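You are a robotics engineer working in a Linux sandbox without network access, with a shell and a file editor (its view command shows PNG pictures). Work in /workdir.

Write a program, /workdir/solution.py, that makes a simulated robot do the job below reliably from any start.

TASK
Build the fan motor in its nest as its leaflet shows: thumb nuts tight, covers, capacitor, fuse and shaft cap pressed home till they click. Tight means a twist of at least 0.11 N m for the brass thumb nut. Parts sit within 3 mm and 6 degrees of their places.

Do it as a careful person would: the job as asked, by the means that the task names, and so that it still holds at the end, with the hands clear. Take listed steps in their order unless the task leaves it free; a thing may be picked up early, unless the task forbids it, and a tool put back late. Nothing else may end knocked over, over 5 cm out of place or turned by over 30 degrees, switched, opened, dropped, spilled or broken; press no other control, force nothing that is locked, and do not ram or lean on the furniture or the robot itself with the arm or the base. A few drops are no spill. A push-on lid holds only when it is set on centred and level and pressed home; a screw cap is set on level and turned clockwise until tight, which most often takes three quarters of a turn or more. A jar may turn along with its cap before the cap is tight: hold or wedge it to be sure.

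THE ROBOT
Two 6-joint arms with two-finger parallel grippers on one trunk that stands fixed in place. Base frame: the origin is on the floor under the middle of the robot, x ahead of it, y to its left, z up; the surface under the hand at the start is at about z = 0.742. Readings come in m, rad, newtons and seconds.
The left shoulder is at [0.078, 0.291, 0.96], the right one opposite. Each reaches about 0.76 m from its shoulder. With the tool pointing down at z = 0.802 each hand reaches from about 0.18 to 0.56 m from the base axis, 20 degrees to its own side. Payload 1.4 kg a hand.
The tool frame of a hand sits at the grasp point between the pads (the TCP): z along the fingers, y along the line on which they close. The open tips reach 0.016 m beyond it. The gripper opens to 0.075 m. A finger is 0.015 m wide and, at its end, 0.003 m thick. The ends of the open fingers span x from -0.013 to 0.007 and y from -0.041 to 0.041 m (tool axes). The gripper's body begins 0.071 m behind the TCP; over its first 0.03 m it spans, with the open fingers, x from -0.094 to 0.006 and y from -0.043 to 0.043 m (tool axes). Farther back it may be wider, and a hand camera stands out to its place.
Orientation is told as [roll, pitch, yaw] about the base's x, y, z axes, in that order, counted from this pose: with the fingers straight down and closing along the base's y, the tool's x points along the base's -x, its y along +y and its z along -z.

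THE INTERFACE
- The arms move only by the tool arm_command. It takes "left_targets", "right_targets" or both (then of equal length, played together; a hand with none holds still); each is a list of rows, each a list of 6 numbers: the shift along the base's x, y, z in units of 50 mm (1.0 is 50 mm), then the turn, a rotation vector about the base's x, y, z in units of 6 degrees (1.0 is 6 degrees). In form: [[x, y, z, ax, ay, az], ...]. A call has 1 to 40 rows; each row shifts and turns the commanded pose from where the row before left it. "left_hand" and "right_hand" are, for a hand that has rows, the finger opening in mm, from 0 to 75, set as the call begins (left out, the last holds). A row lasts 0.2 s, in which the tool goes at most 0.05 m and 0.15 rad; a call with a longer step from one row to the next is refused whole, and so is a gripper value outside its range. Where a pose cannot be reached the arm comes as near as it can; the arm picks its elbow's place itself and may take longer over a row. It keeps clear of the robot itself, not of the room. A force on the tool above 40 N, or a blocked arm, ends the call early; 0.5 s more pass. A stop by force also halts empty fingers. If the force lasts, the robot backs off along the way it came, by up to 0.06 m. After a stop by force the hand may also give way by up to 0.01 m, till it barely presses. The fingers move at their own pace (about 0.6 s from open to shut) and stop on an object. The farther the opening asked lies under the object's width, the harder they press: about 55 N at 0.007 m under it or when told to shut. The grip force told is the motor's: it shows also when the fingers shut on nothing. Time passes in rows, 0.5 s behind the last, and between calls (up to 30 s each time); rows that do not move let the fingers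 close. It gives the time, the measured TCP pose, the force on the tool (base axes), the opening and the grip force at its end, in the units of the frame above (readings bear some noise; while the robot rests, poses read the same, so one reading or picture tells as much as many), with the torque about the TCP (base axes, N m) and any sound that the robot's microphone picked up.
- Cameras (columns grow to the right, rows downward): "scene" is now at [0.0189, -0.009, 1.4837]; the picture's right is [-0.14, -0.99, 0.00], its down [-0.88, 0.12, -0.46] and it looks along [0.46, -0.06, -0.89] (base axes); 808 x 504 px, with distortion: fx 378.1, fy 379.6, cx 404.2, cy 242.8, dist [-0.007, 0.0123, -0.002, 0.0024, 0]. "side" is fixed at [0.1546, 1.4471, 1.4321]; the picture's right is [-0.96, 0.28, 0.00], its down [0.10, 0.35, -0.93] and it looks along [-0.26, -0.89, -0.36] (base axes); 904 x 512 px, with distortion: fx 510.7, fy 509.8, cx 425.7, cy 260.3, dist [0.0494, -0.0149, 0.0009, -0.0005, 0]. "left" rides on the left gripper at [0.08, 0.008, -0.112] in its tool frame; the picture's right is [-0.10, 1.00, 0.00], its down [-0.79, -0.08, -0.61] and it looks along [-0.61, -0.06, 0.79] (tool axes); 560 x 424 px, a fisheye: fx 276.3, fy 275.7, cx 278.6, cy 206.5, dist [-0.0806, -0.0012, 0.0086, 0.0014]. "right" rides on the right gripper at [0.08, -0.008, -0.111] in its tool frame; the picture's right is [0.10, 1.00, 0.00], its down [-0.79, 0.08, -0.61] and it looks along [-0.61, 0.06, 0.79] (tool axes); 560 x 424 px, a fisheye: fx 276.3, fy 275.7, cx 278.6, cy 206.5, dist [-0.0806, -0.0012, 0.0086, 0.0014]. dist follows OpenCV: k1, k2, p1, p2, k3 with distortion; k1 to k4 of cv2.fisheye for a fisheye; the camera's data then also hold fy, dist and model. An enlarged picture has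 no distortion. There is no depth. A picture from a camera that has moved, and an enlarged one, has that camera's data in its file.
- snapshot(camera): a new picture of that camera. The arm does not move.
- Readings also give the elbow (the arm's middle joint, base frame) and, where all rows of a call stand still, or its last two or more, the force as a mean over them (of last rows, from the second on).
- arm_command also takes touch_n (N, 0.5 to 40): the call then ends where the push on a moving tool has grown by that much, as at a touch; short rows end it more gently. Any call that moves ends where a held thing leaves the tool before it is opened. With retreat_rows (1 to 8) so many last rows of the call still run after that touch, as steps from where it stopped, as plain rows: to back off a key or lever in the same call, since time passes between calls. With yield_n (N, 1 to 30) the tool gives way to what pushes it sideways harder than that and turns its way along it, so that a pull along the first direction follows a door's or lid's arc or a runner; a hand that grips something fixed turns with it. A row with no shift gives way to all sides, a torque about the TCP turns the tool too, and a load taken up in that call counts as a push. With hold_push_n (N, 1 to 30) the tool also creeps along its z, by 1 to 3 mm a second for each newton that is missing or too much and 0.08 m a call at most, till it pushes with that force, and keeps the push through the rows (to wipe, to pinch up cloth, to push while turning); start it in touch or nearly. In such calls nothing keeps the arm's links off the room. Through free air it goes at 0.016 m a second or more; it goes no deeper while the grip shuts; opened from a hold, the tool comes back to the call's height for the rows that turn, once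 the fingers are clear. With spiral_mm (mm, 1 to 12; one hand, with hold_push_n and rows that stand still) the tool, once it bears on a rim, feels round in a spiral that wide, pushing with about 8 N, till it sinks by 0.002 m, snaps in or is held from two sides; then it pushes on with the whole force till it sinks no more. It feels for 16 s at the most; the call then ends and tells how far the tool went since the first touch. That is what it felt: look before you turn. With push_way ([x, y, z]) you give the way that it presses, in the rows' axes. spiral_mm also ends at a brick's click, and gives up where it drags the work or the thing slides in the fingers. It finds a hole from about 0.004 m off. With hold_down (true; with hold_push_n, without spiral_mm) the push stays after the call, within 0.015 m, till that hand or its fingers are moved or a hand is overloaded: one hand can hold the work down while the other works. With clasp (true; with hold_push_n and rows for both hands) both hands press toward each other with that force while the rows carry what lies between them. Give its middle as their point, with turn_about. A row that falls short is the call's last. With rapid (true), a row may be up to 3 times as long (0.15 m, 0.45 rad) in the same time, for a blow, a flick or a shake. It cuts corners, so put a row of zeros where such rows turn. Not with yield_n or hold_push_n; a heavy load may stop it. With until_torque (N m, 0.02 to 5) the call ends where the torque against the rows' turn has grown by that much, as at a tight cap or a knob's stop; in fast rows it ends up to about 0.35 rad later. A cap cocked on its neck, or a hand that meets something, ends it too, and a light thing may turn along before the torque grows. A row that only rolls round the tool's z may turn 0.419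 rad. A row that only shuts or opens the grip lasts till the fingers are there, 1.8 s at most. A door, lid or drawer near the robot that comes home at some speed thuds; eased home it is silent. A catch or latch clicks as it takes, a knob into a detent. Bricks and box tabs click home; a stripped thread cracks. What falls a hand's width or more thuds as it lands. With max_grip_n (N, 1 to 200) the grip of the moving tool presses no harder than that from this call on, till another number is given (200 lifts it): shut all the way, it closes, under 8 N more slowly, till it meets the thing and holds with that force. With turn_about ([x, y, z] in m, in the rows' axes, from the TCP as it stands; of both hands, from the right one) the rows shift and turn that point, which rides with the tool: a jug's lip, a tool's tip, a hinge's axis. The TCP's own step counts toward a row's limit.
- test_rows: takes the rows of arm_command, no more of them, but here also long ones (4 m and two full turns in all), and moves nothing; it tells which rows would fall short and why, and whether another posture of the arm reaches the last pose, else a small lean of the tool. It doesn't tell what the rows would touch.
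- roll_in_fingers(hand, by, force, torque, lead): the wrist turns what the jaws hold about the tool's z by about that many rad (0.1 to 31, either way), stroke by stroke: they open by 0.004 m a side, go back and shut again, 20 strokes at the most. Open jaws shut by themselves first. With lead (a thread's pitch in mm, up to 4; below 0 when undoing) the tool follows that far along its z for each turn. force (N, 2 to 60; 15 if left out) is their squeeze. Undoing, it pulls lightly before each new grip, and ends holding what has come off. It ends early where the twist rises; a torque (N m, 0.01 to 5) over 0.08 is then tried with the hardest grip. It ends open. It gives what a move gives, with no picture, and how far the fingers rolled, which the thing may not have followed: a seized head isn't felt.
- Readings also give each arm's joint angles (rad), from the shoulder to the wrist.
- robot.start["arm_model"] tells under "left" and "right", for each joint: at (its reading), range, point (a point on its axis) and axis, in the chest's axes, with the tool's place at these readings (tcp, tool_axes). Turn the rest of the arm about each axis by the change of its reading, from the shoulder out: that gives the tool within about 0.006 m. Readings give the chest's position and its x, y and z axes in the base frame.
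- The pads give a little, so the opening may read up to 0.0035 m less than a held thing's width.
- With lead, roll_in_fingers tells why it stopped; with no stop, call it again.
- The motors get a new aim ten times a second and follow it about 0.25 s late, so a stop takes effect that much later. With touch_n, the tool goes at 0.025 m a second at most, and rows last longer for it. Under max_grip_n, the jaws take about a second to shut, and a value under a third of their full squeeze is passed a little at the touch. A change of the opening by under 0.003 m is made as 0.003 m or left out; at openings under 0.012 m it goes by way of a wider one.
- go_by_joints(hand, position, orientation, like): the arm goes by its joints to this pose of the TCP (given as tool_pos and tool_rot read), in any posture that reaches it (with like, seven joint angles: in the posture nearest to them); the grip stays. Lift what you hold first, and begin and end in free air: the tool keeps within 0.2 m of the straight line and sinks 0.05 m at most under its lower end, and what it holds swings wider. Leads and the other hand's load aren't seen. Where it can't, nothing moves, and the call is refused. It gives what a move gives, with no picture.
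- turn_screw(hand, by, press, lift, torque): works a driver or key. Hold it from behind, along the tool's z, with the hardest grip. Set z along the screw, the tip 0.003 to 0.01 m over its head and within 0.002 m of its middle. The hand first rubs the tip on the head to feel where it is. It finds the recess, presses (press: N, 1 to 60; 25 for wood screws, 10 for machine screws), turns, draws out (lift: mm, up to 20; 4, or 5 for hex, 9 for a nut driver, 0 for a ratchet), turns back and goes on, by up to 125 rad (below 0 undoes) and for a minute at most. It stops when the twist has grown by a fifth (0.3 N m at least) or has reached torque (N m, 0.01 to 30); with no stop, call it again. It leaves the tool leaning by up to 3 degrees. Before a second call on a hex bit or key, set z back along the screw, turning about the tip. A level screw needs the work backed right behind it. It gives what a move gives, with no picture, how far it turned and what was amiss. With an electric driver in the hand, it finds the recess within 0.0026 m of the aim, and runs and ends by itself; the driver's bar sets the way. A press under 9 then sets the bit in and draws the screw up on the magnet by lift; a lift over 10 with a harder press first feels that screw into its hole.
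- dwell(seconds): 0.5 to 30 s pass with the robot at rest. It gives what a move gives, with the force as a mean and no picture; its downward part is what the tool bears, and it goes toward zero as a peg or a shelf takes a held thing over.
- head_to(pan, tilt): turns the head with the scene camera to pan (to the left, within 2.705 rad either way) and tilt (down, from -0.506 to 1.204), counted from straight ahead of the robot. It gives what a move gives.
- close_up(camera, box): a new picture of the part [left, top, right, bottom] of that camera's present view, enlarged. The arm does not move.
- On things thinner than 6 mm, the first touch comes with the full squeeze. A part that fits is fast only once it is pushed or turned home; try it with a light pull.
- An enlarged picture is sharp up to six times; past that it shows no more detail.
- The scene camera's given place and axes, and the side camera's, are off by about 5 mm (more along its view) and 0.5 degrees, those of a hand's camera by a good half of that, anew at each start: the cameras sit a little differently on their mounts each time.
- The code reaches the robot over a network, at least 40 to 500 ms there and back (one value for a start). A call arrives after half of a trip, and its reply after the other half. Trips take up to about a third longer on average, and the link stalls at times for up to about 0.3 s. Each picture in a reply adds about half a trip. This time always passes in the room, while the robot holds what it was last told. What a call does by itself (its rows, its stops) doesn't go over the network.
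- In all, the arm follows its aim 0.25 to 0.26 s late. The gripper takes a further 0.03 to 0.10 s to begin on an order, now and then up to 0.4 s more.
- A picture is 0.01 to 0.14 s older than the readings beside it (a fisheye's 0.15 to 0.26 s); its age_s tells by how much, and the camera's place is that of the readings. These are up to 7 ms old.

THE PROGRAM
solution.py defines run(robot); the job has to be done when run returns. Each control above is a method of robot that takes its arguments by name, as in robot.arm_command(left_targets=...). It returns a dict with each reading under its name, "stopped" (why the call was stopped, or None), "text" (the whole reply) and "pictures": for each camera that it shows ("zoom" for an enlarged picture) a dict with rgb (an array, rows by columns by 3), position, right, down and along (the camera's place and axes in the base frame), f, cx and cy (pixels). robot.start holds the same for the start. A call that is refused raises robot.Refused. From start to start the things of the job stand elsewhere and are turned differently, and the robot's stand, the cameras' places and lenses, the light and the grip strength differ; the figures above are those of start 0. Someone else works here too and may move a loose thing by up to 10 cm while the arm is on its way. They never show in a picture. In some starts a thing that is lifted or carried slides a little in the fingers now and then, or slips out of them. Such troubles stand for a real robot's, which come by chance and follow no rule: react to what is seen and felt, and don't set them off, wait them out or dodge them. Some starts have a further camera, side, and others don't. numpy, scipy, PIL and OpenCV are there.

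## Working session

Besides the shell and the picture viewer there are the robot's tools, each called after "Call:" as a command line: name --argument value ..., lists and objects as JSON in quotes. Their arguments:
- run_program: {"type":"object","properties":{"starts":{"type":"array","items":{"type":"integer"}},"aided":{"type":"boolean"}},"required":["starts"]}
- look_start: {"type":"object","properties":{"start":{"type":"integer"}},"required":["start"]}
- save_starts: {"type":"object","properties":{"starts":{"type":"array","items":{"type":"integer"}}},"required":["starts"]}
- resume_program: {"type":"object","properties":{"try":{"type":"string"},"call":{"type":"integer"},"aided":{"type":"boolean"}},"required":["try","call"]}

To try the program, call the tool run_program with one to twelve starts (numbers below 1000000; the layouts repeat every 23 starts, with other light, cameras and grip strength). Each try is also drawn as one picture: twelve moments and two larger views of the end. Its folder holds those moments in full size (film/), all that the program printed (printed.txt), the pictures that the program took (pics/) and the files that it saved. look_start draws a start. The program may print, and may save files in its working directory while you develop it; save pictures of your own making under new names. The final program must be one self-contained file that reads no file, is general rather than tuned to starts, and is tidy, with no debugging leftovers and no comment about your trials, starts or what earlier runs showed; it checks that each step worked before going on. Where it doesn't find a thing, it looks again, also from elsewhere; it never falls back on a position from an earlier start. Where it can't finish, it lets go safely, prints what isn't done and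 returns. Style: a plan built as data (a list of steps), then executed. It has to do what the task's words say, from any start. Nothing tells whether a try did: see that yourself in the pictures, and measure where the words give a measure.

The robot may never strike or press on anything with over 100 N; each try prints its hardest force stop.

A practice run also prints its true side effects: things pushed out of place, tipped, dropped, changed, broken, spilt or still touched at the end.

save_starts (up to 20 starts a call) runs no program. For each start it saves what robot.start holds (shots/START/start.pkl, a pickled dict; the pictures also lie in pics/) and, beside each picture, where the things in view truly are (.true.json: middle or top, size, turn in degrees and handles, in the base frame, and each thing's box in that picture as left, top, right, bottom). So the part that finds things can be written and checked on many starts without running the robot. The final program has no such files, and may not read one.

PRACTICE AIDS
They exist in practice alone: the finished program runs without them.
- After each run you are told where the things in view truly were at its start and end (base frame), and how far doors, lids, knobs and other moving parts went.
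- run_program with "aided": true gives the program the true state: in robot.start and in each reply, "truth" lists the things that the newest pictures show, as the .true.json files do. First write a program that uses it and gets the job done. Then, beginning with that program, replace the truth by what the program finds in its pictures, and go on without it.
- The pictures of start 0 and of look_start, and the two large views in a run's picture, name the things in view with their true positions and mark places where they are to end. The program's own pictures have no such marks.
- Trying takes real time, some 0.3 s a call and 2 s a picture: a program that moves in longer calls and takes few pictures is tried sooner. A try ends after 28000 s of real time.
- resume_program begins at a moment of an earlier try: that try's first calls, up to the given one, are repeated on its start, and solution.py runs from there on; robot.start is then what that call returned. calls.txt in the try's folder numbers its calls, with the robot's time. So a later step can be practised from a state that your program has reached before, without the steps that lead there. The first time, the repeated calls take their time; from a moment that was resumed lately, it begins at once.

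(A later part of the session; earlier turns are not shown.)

View /workdir/pics/a.png

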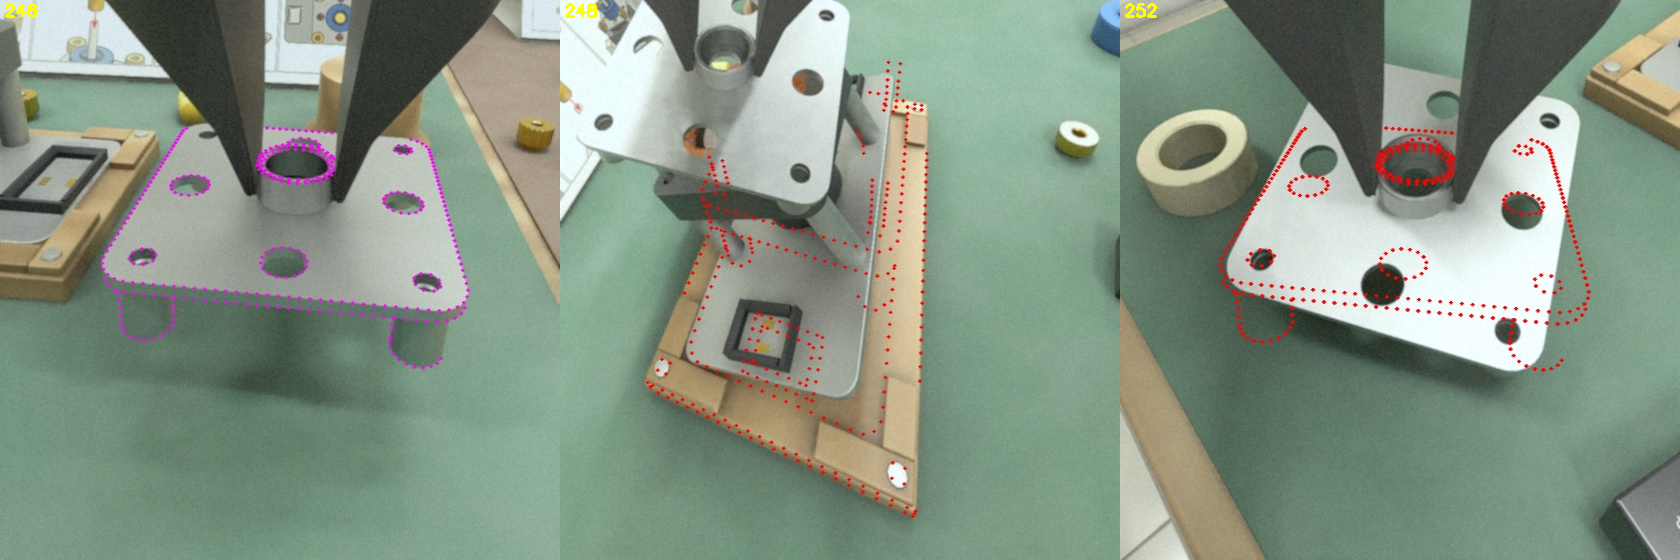

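```bash
cd /workdir && wc -l src/*.py
```

```text
  100 src/00_head.py
  154 src/10_solids.py
  133 src/20_models.py
  197 src/30_vision.py
  173 src/35_survey.py
   57 src/40_belief.py
  100 src/45_arm.py
  132 src/50_hand.py
  187 src/55_bench.py
  196 src/60_planner.py
   81 src/65_travel.py
  234 src/70_skills.py
   57 src/90_plan.py
 1801 total
```

```bash
cd /workdir && cat src/60_planner.py src/70_skills.py src/90_plan.py
```

```text
# ---------------------------------------------------------------- choosing grasps

DOWN = np.diag([-1.0, 1, -1])


@dataclass
class Grasps:
    """Tool poses in a thing's frame. Those of one family hold it alike, by its symmetry."""
    tools: np.ndarray
    family: np.ndarray
    width: np.ndarray
    cost: np.ndarray


@functools.lru_cache(None)
def grasps_of(kind):
    rows = []
    for step, lean, (rank, hold) in itertools.product(range(24), range(-33, 34), enumerate(kind.holds)):
        if kind.jaws[0] != kind.jaws[1] and step % 6:
            continue
        turn = spin(1, -lean * 4 * DEG) @ DOWN
        tips = (FINGERTIPS - PAD) @ turn.T
        beyond = max(0, (tips[:, 0] * np.sign(lean)).max() - kind.bulk.half[step // 6 % 2] + 2.5 * MM)
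        place = np.array([-np.sign(lean) * beyond, 0, hold * MM - tips[:, 2].min()]) - turn @ PAD
        family = (step % (24 // kind.turns if kind.turns else 1) * 67 + lean + 33) * len(kind.holds) + rank
        rows.append((pose(turn=spin(2, step * 15 * DEG)) @ pose(place, turn), family,
                     kind.jaws[1 - step // 6 % 2] * MM, 0.4 * rank))
    return Grasps(*(np.array(column) for column in zip(*rows)))


class Station:
    """A resting pose of a thing, and for one hand the cost of each grasp there.

    The costs are first those of reach and posture; room for the hand is checked only when asked.
    """

    def __init__(self, hand, kind, T, grasps, rise, spare, obstacles, cost=0.0):
        self.hand, self.kind, self.pose, self.grasps = hand, kind, T, grasps
        self.rise, self.spare, self.obstacles = rise, spare, obstacles
        tools = T @ grasps.tools
        pitch = np.arctan2(-tools[:, 2, 0], -tools[:, 2, 2])
        self.index = np.nonzero((np.abs(tools[:, 2, 1]) < 0.2) & (pitch > -46 * DEG) & (pitch < 85 * DEG))[0]
        self.tools, pitch = tools[self.index], pitch[self.index]
        lowest = (self.tools[:, 2, :3] @ np.vstack([s.corners for s in gripper(0.04)]).T).min(1) + self.tools[:, 2, 3]
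        ends = np.array([self.tools, pose(UP * rise) @ self.tools])
        slack = hand.slack(hand.joints(ends)).min(0)
        self.cost = (cost + grasps.cost[self.index] + ((pitch - 12 * DEG) / (35 * DEG)) ** 2
                     + 2 * np.clip(1 - slack / 0.35, 0, 1) ** 2 + 0.1 * (hand.joints(self.tools)[:, 4:] ** 2).sum(1))
        self.cost[~hand.reaches(ends).all(0) | (lowest < TABLE_Z)] = np.inf
        self.checked = np.zeros(len(self.index), bool)
        self.tally()

    def tally(self):
        self.best = np.full(self.grasps.family.max() + 1, np.inf)
        np.minimum.at(self.best, self.grasps.family[self.index], self.cost)

    def choice(self, family):
        return np.argmin(np.where(self.grasps.family[self.index] == family, self.cost, np.inf))

    def opening(self, k):
        return min(0.075, self.grasps.width[self.index[k]] + self.spare)

    def check(self, k, least=0.7 * MM):
        """Adds the cost of a tight spot to a grasp; tells whether that had been done before."""
        if self.checked[k]:
            return True
        own = carry(self.pose, self.kind.skin)
        obstacles = np.r_[self.obstacles, np.c_[own, np.zeros(len(own))]]
        gap = 0.01
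        for rise in (0, self.rise):
            if gap > least:
                gap = min(gap, clearance(gripper(self.opening(k)), moved(self.tools[k], UP * rise), obstacles, 0.006))
        self.cost[k] += 3 * max(0, 1 - gap / (4 * MM)) ** 2 if gap > least else np.inf
        self.checked[k] = True
        self.tally()
        return False


@dataclass
class Carry:
    """One hand takes a thing by a grasp and sets it down, in the end with the tool at `tool`."""
    hand: Hand
    grasp: np.ndarray
    width: float
    opening: float
    goal: np.ndarray
    tool: np.ndarray
    final: bool
    cost: float


def cheapest_carry(starts, goals, stops=(), most=1):
    """The first carry of the cheapest way from a start to a goal, in up to `most` carries by way of stops.

    Starts, goals and stops are lists of places, each a list of one Station for each hand.
    """
    places = [*starts, *stops, *goals]
    is_stop = np.array([0] * len(starts) + [1] * len(stops) + [0] * len(goals), bool)
    table = np.array([np.concatenate([station.best for station in place]) for place in places])
    families = len(places[0][0].best)
    while True:
        reached = np.r_[np.zeros(len(starts)), np.full(len(places) - len(starts), np.inf)]
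        trail, ends = [], []
        for _ in range(most):
            taken = reached[:, None] + table
            source = taken.argmin(0)
            set_down = taken.min(0) + table + 2.5
            trail.append((source, set_down.argmin(1)))
            ends.append(set_down.min(1)[-len(goals):])
            reached = np.where(is_stop, set_down.min(1), np.inf)
        count, goal = np.unravel_index(np.argmin(ends), np.shape(ends))
        cost = ends[count][goal]
        if not np.isfinite(cost):
            return None
        place, settled = len(places) - len(goals) + goal, True
        for source, column in trail[count::-1]:
            hand, family = divmod(column[place], families)
            pair = []
            for index in (place, source[column[place]]):
                station = places[index][hand]
                pair.append((station, station.choice(family)))
                settled &= station.check(pair[-1][1])
                table[index, hand * families:(hand + 1) * families] = station.best
            place = index
        if settled:
            (to, j), (start, i) = pair
            return Carry(start.hand, start.grasps.tools[start.index[i]], start.grasps.width[start.index[i]],
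                         start.opening(i), to.pose, to.tools[j], count == 0, cost)


def free_spots(bench, thing, count):
    """Roomy places on the mat, well apart, to set a thing down for a new grasp."""
    others = bench.obstacles([thing])[::3]
    spots, room = bench.free[:, :3], bench.free[:, 3]
    room = np.minimum(room, cKDTree(others[:, :2]).query(spots[:, :2])[0])
    reach = np.min([np.linalg.norm(spots[:, :2] - hand.base[:2], axis=1) for hand in bench.hands], 0)
    merit = np.minimum(room, 0.07) - 0.15 * np.abs(reach - 0.38)
    away = np.linalg.norm(spots - bench.pose(bench.nest)[:3, 3], axis=1)
    merit[(room < thing.kind.radius * 0.8 + 0.015) | (away > 0.36)] = -np.inf
    chosen = []
    while len(chosen) < count and np.isfinite(merit.max()):
        chosen.append(spots[merit.argmax()])
        merit[np.linalg.norm(spots - chosen[-1], axis=1) < 0.07] = -np.inf
    return chosen


def resting_places(bench, thing, lying):
    """Poses on the mat in which a thing can be set down; lying ones too if asked."""
    kind, places = thing.kind, []
    for spot in free_spots(bench, thing, 8):
        if kind is not KINDS["rotor"]:
            yaws = np.arange(0, 2 * np.pi / kind.turns, 15 * DEG) if kind.turns else [0]
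            places += [kind.resting(spot, yaw, False) for yaw in yaws]
        if lying:
            places += [kind.resting(spot, yaw, True) for yaw in np.arange(0, 2 * np.pi, 20 * DEG)]
    return places


def plan_carry(bench, thing, goals):
    """How to begin bringing a thing to one of its goals: poses, each with the way down to it and a cost."""
    kind, T, grasps = thing.kind, bench.pose(thing), grasps_of(thing.kind)
    obstacles = bench.obstacles([thing])
    if kind.reversible and T[2, 2] < 0:
        T = bench.belief.values[thing] = T @ pose(UP * kind.height, spin(0, np.pi))
    if abs(T[2, 2]) < 0.7 and not kind.turns:
        T = bench.belief.values[thing] = T @ pose(turn=spin(2, np.arctan2(-T[2, 1], -T[2, 0])))

    def place(T, rise, spare, cost=0.0):
        return [Station(hand, kind, T, grasps, rise, spare, obstacles, cost) for hand in bench.hands]

    starts = [place(T, 0.035, 14 * MM), place(T, 0.035, 8 * MM, 1.0)]
    ends = [place(goal, rise, 7 * MM, cost) for goal, rise, cost in goals]
    direct = cheapest_carry(starts, ends)
    if direct and direct.cost < 6:
        return direct
    stops = [place(rest, 0.035, 14 * MM) for rest in resting_places(bench, thing, T[2, 2] < 0.7)]
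    return cheapest_carry(starts, ends, stops, 4)


def plan_held(bench, thing, goals=()):
    """Where a thing can go as it now sits in the fingers: to one of its goals, or else onto the mat."""
    hand, kind, obstacles = thing.holder, thing.kind, bench.obstacles()
    count = kind.turns or 24
    tools = np.array([pose(turn=spin(2, 2 * np.pi * k / count)) for k in range(count)]) @ inverse(bench.belief[thing])
    grasps = Grasps(tools, np.zeros(count, int), np.full(count, hand.width + MM), np.zeros(count))
    mat = ((rest, 0.035, 3.0 * (rest[2, 2] < 0.7)) for rest in resting_places(bench, thing, True))
    for places, final in ((goals, True), (mat, False)):
        stations = [Station(hand, kind, T, grasps, rise, 6 * MM, obstacles, cost) for T, rise, cost in places]
        while stations and np.isfinite((best := min(stations, key=lambda one: one.best[0])).best[0]):
            k = best.choice(0)
            if best.check(k, -1.5 * MM):
                return Carry(hand, tools[best.index[k]], grasps.width[0], best.opening(k), best.pose, best.tools[k],
                             final, best.best[0])
    raise Trouble(f"there is no place to put the {thing.name}")


# ---------------------------------------------------------------- taking and setting down

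IN_HAND = spread((1.5, 0.4, 1.5), (1, 3, 1))


def standoff(kind, grasp):
    """How far back along the fingers the hand is clear of a thing that it is to take."""
    return np.clip(0.03 - carry(inverse(grasp), kind.corners)[:, 2].min(), 0.035, 0.09)


def take(bench, thing, plan):
    """Grips a thing as planned and lifts it."""
    hand, kind = plan.hand, thing.kind
    back = pose(-UP * standoff(kind, plan.grasp))
    travel(bench, hand, bench.pose(thing) @ plan.grasp @ back, plan.opening)
    for _ in range(3):
        if not bench.look(hand, thing, doubt=bench.ON_TABLE * 4, margin=20 * MM):
            raise Trouble(f"the {thing.name} is not where it was")
        over = bench.pose(thing) @ plan.grasp @ back
        if np.linalg.norm((over - hand.true())[:3, 3]) < 3 * MM:
            break
        hand.settle(hand.line(over, 0.01))
    hand.glide(bench.pose(thing) @ plan.grasp)
    hand.home_in(PAD, carry(bench.pose(thing) @ plan.grasp, PAD), 1.5 * MM)
    hand.grip(plan.width - kind.squash * MM)
    if not -7 * MM < hand.width - plan.width < 2 * MM:
        let_go(bench, hand, plan.opening, 0.035)
        raise Trouble(f"the fingers did not close on the {thing.name}")
    held = inverse(hand.true()) @ bench.pose(thing)
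    middle = carry(held, kind.middle)
    bench.put(thing, moved(held, [0, -middle[1], 0]), IN_HAND, hand)
    hand.burden = kind.weight, middle
    if kind.squash < 10:
        across, share = np.r_[held[1, :3], 0], hand.width / plan.width
        thing.strain = np.diag([share ** -0.6, share ** -0.6, 1, 1]) + np.outer(across, across) * (share - share ** -0.6)
    hand.settle(hand.line(moved(hand.true(), UP * 0.035), 0.008))
    check_hold(bench, hand, thing)


def check_hold(bench, hand, thing):
    if not bench.look(hand, thing, doubt=IN_HAND * 9):
        raise Trouble(f"the {thing.name} is not in the fingers")


def let_go(bench, hand, opening, rise, doubt=spread(0.7, 1)):
    """Opens the fingers and draws the hand straight up."""
    for thing in bench.things:
        if thing.holder is hand:
            bench.put(thing, bench.pose(thing), doubt)
    hand.burden = None
    hand.send([hand.q + hand.bias(hand.q)] * 2)
    hand.grip(opening)
    hand.glide(moved(hand.true(), UP * rise))


def set_aside(bench, thing, plan):
    """Sets a held thing down on the mat, for a better grasp."""
    hand, kind = plan.hand, thing.kind
    goal = plan.tool @ inverse(plan.grasp)
    travel(bench, hand, moved(goal, UP * 0.02) @ inverse(bench.belief[thing]))
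    bench.belief.loosen(thing, IN_HAND)
    check_hold(bench, hand, thing)
    hand.glide(moved(goal, -UP * 4 * MM) @ inverse(bench.belief[thing]))
    let_go(bench, hand, plan.width + 14 * MM, 0.035)
    T = bench.pose(thing)
    bench.put(thing, moved(goal, (T - goal)[:3, 3] * [1, 1, 0]), bench.ON_TABLE)


def fetch(bench, thing, goals):
    """Gets a thing into a hand, so that it can be brought to one of its goals."""
    for _ in range(7):
        plan = plan_carry(bench, thing, goals)
        if plan is None:
            raise Trouble(f"no grasp brings the {thing.name} to its place")
        if not plan.hand.calibrated:
            calibrate(bench, plan.hand)
            continue
        take(bench, thing, plan)
        if plan.final:
            plan = plan_held(bench, thing, goals)
        if plan.final:
            return plan
        set_aside(bench, thing, plan)
    raise Trouble(f"the {thing.name} was taken up too often")


def recover(bench):
    """Frees both hands, takes them out of the way and looks at the table anew."""
    for thing in bench.present():
        hand = thing.holder
        if hand and hand.width > min(thing.kind.jaws) * MM / 2:
            set_aside(bench, thing, plan_held(bench, thing))
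        elif hand:
            thing.holder, thing.lost, hand.burden = None, True, None
    for hand in bench.hands:
        park(bench, hand)
    bench.survey()


# ---------------------------------------------------------------- fitting a part

class Fitting:
    """A held part on its way down into its seat."""

    OFFSETS = np.array([(0, 0), (0, 0), (1.3, 0), (-1.3, 0), (0, 1), (0, -1), (2.4, 0), (-2.4, 0), (1.2, 1.2), (-1.2, -1.2),
                        (1.2, -1.2), (-1.2, 1.2)]) * MM

    def __init__(self, bench, thing, step, plan):
        self.bench, self.thing, self.step, self.plan, self.hand = bench, thing, step, plan, plan.hand
        self.goal = plan.tool @ inverse(plan.grasp)
        self.seat = pose(carry(bench.pose(bench.nest), np.array(step.seat) * MM), self.goal[:3, :3])
        self.drops = self.goal[2, 3] > self.seat[2, 3] + MM
        self.guide = next((one for one in bench.things[::-1] if one.built and one.name == step.guide), bench.nest)

    @property
    def point(self):
        return self.bench.belief[self.thing][:3, 3]

    def foot(self):
        return self.bench.pose(self.thing)[:3, 3]

    def height(self):
        return self.foot()[2] - TABLE_Z

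    def target(self, height, guided=False):
        """The place of the part's foot at a height over the table; if guided, on the axis of the part that it meets."""
        place = np.r_[self.goal[:2, 3], TABLE_Z + height]
        if guided and self.guide is not self.bench.nest:
            place[:2] = carry(self.bench.pose(self.guide), UP * self.guide.kind.height)[:2]
        return place

    def tool(self, place):
        return pose(place, self.goal[:3, :3]) @ inverse(self.bench.belief[self.thing])

    def look(self, place):
        bench = self.bench
        bench.orient(self.hand)
        points = np.r_[carry(bench.pose(self.thing), self.thing.kind.corners), [place - UP * 0.015]]
        bench.belief.loosen(self.thing, IN_HAND / 9)
        if not bench.look(self.hand, self.thing, self.guide, doubt=IN_HAND * 9, points=points):
            raise Trouble(f"the {self.thing.name} is not in the fingers")

    def line_up(self, gate, guided):
        for _ in range(4):
            self.look(self.target(gate, guided))
            over = self.target(gate + 8 * MM, guided)
            tilt = np.linalg.norm(vector_of(self.bench.pose(self.thing) @ inverse(self.goal)))
            if np.linalg.norm((self.foot() - over) * [1, 1, 0.5]) < 3.5 * MM and tilt < 2 * DEG:
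                break
            self.hand.settle(self.hand.line(self.tool(over), 0.01))

    def enter(self, gate, depth, guided):
        """Rubs the part about on the rim of a gate until it sinks in."""
        hand, extra = self.hand, np.zeros(3)
        sight = spin(2, heading(self.foot() - hand.camera()[:3, 3]))[:, :2]
        lead = hand.line(self.tool(self.target(gate, guided)), 3 * MM)
        for k, offset in enumerate(np.tile(self.OFFSETS, (2, 1))):
            place = self.target(gate, guided) + sight @ offset
            hand.rub(self.tool(place + extra), self.point, 1.5 + 0.05 * k, lead)
            self.look(place)
            if self.height() < gate - depth:
                return
            lead, extra = (), np.clip(extra + (place - self.foot()) * [0.5, 0.5, 0], -4 * MM, 4 * MM)
        raise Trouble(f"the {self.thing.name} does not go in")

    def lower(self, height, force):
        """Lets the part down to a height, where it bears on what it meets."""
        tool = self.tool(self.target(height))
        self.hand.rub(tool, self.point, force, self.hand.line(tool, 3 * MM))

    def run(self):
        gates, end = np.array(self.step.gates) * MM, self.goal[2, 3] - TABLE_Z
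        travel(self.bench, self.hand, self.tool(self.target(max(gates[0], end) + 12 * MM, True)))
        self.line_up(max(gates[0], end), True)
        for k, gate in enumerate(gates[gates > end + 2 * MM]):
            self.enter(gate, min(2 * MM, (gate - end) / 2), k == 0)
        self.lower(end, 0 if self.drops else 2)


def press(hand, tool, point, most):
    """Pushes a point of the tool down ever harder, until there is a click; then eases off."""
    force = 0
    while force < most and not hand.clicked():
        if hand.push(tool, point, np.linspace(force, force + 4, 4)[1:]):
            return
        force += 4
    hand.push(tool, point, np.linspace(force, 0, 4))


def thumb(bench, hand, thing, turn):
    """Presses a part home with the fingertips, the tool turned as given."""
    opening, height = np.array(thing.kind.thumb) * MM
    tip = FINGERTIPS[np.argmin(FINGERTIPS @ turn[2])]
    touch = pose(carry(bench.pose(thing), UP * height) - turn @ tip, turn)
    hand.settle(hand.line(moved(touch, UP * 8 * MM), 0.008), opening)
    bench.orient(hand)
    hand.rub(touch, tip, 1.5, hand.line(touch, 3 * MM))
    press(hand, touch, tip, 28)
    hand.glide(moved(touch, UP * 0.025))


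def inspect(bench, hand, thing, seat):
    """Looks at a part that was let go; tells how far over its seat it is, if it is upright over it."""
    hand.settle([hand.q])
    bench.orient(hand)
    bench.put(thing, seat, spread((0.8, 0.8, 2), (2, 2, 1)))
    if not bench.look(hand, thing, doubt=spread(3, 6)):
        raise Trouble(f"the {thing.name} is not in its seat")
    return (bench.pose(thing) - seat)[2, 3]


def goals_of(bench, step):
    seat = bench.pose(bench.nest) @ pose(np.array(step.seat) * MM)
    return [(moved(seat, UP * drop * MM), (step.gates[0] - step.seat[2] - drop + 14) * MM, drop / 3) for drop in step.drops]


def fit_part(bench, thing, step):
    plan = fetch(bench, thing, goals_of(bench, step))
    hand = plan.hand
    hand.sounds = ""
    fitting = Fitting(bench, thing, step, plan)
    fitting.run()
    if step.tight and not fitting.drops:
        press(hand, fitting.tool(fitting.seat[:3, 3]), fitting.point, 24)
    let_go(bench, hand, min(plan.width + 7 * MM, 75 * MM), 0.025)
    for _ in range(3):
        over = inspect(bench, hand, thing, fitting.seat)
        if not step.tight or hand.clicked() or step.part == "bush" and over < 1.5 * MM:
            thing.built = True
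            return
        thumb(bench, hand, thing, plan.tool[:3, :3])
    raise Trouble(f"the {thing.name} does not go home")


# ---------------------------------------------------------------- the plan

@dataclass
class Step:
    part: str
    seat: tuple             # where its foot ends, in the nest's frame (mm)
    gates: tuple            # heights of its foot at which it has to find a way in (mm)
    guide: str = "nest"     # what it meets at the first gate
    drops: tuple = (0,)     # how far over its seat it may be let go, where the fingers cannot follow (mm)
    tight: bool = False


PLAN = [
    Step("fuse", (-66, 0, 13), (17,), tight=True),
    Step("capacitor", (66, 0, 13), (17,), tight=True),
    Step("bush", (0, 0, 13), (23,), tight=True),
    Step("felt ring", (0, 0, 13), (33,), drops=(10, 14)),
    Step("black cover", (0, 0, 13), (29,), "felt ring", drops=(0, 3, 6, 10), tight=True),
    Step("spacer", (0, 0, 35.5), (38,), "black cover"),
    Step("stator", (0, 0, 38), (88,)),
    Step("rotor", (0, 0, 14.3), (47.5,), "spacer"),
    Step("spacer", (0, 0, 70), (149.3,), "rotor", drops=(0, 4, 8)),
    Step("shield", (0, 0, 68), (133.5, 100), "rotor"),
    *(Step("nut", (x, y, 97), (100,)) for x, y in POSTS),
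    Step("bush", (0, 0, 86.8), (149.3, 96.7), "rotor", tight=True),
    Step("felt ring", (0, 0, 86.8), (149.3, 106.8), "rotor", drops=(10, 14)),
    Step("blue cover", (0, 0, 86.8), (128.8, 102.8), "rotor", drops=(0, 3, 6, 10), tight=True),
    Step("shaft cap", (0, 0, 130.5), (149.3,), "rotor", tight=True),
]


def prepare(robot):
    bench = Bench(robot, [step.part for step in PLAN])
    for hand in bench.hands:
        hand.move([hand.rest])
    bench.survey()
    return bench


def perform(bench, step):
    nest = bench.pose(bench.nest)[:3, 3]
    for _ in range(3):
        loose = [thing for thing in bench.present() if thing.name == step.part and not thing.built]
        try:
            return fit_part(bench, min(loose, key=lambda thing: np.linalg.norm(bench.pose(thing)[:3, 3] - nest)), step)
        except Trouble as trouble:
            print(trouble)
            recover(bench)
    raise Trouble(f"the {step.part} is not fitted")


def run(robot):
    bench = prepare(robot)
    for step in PLAN:
        perform(bench, step)
```

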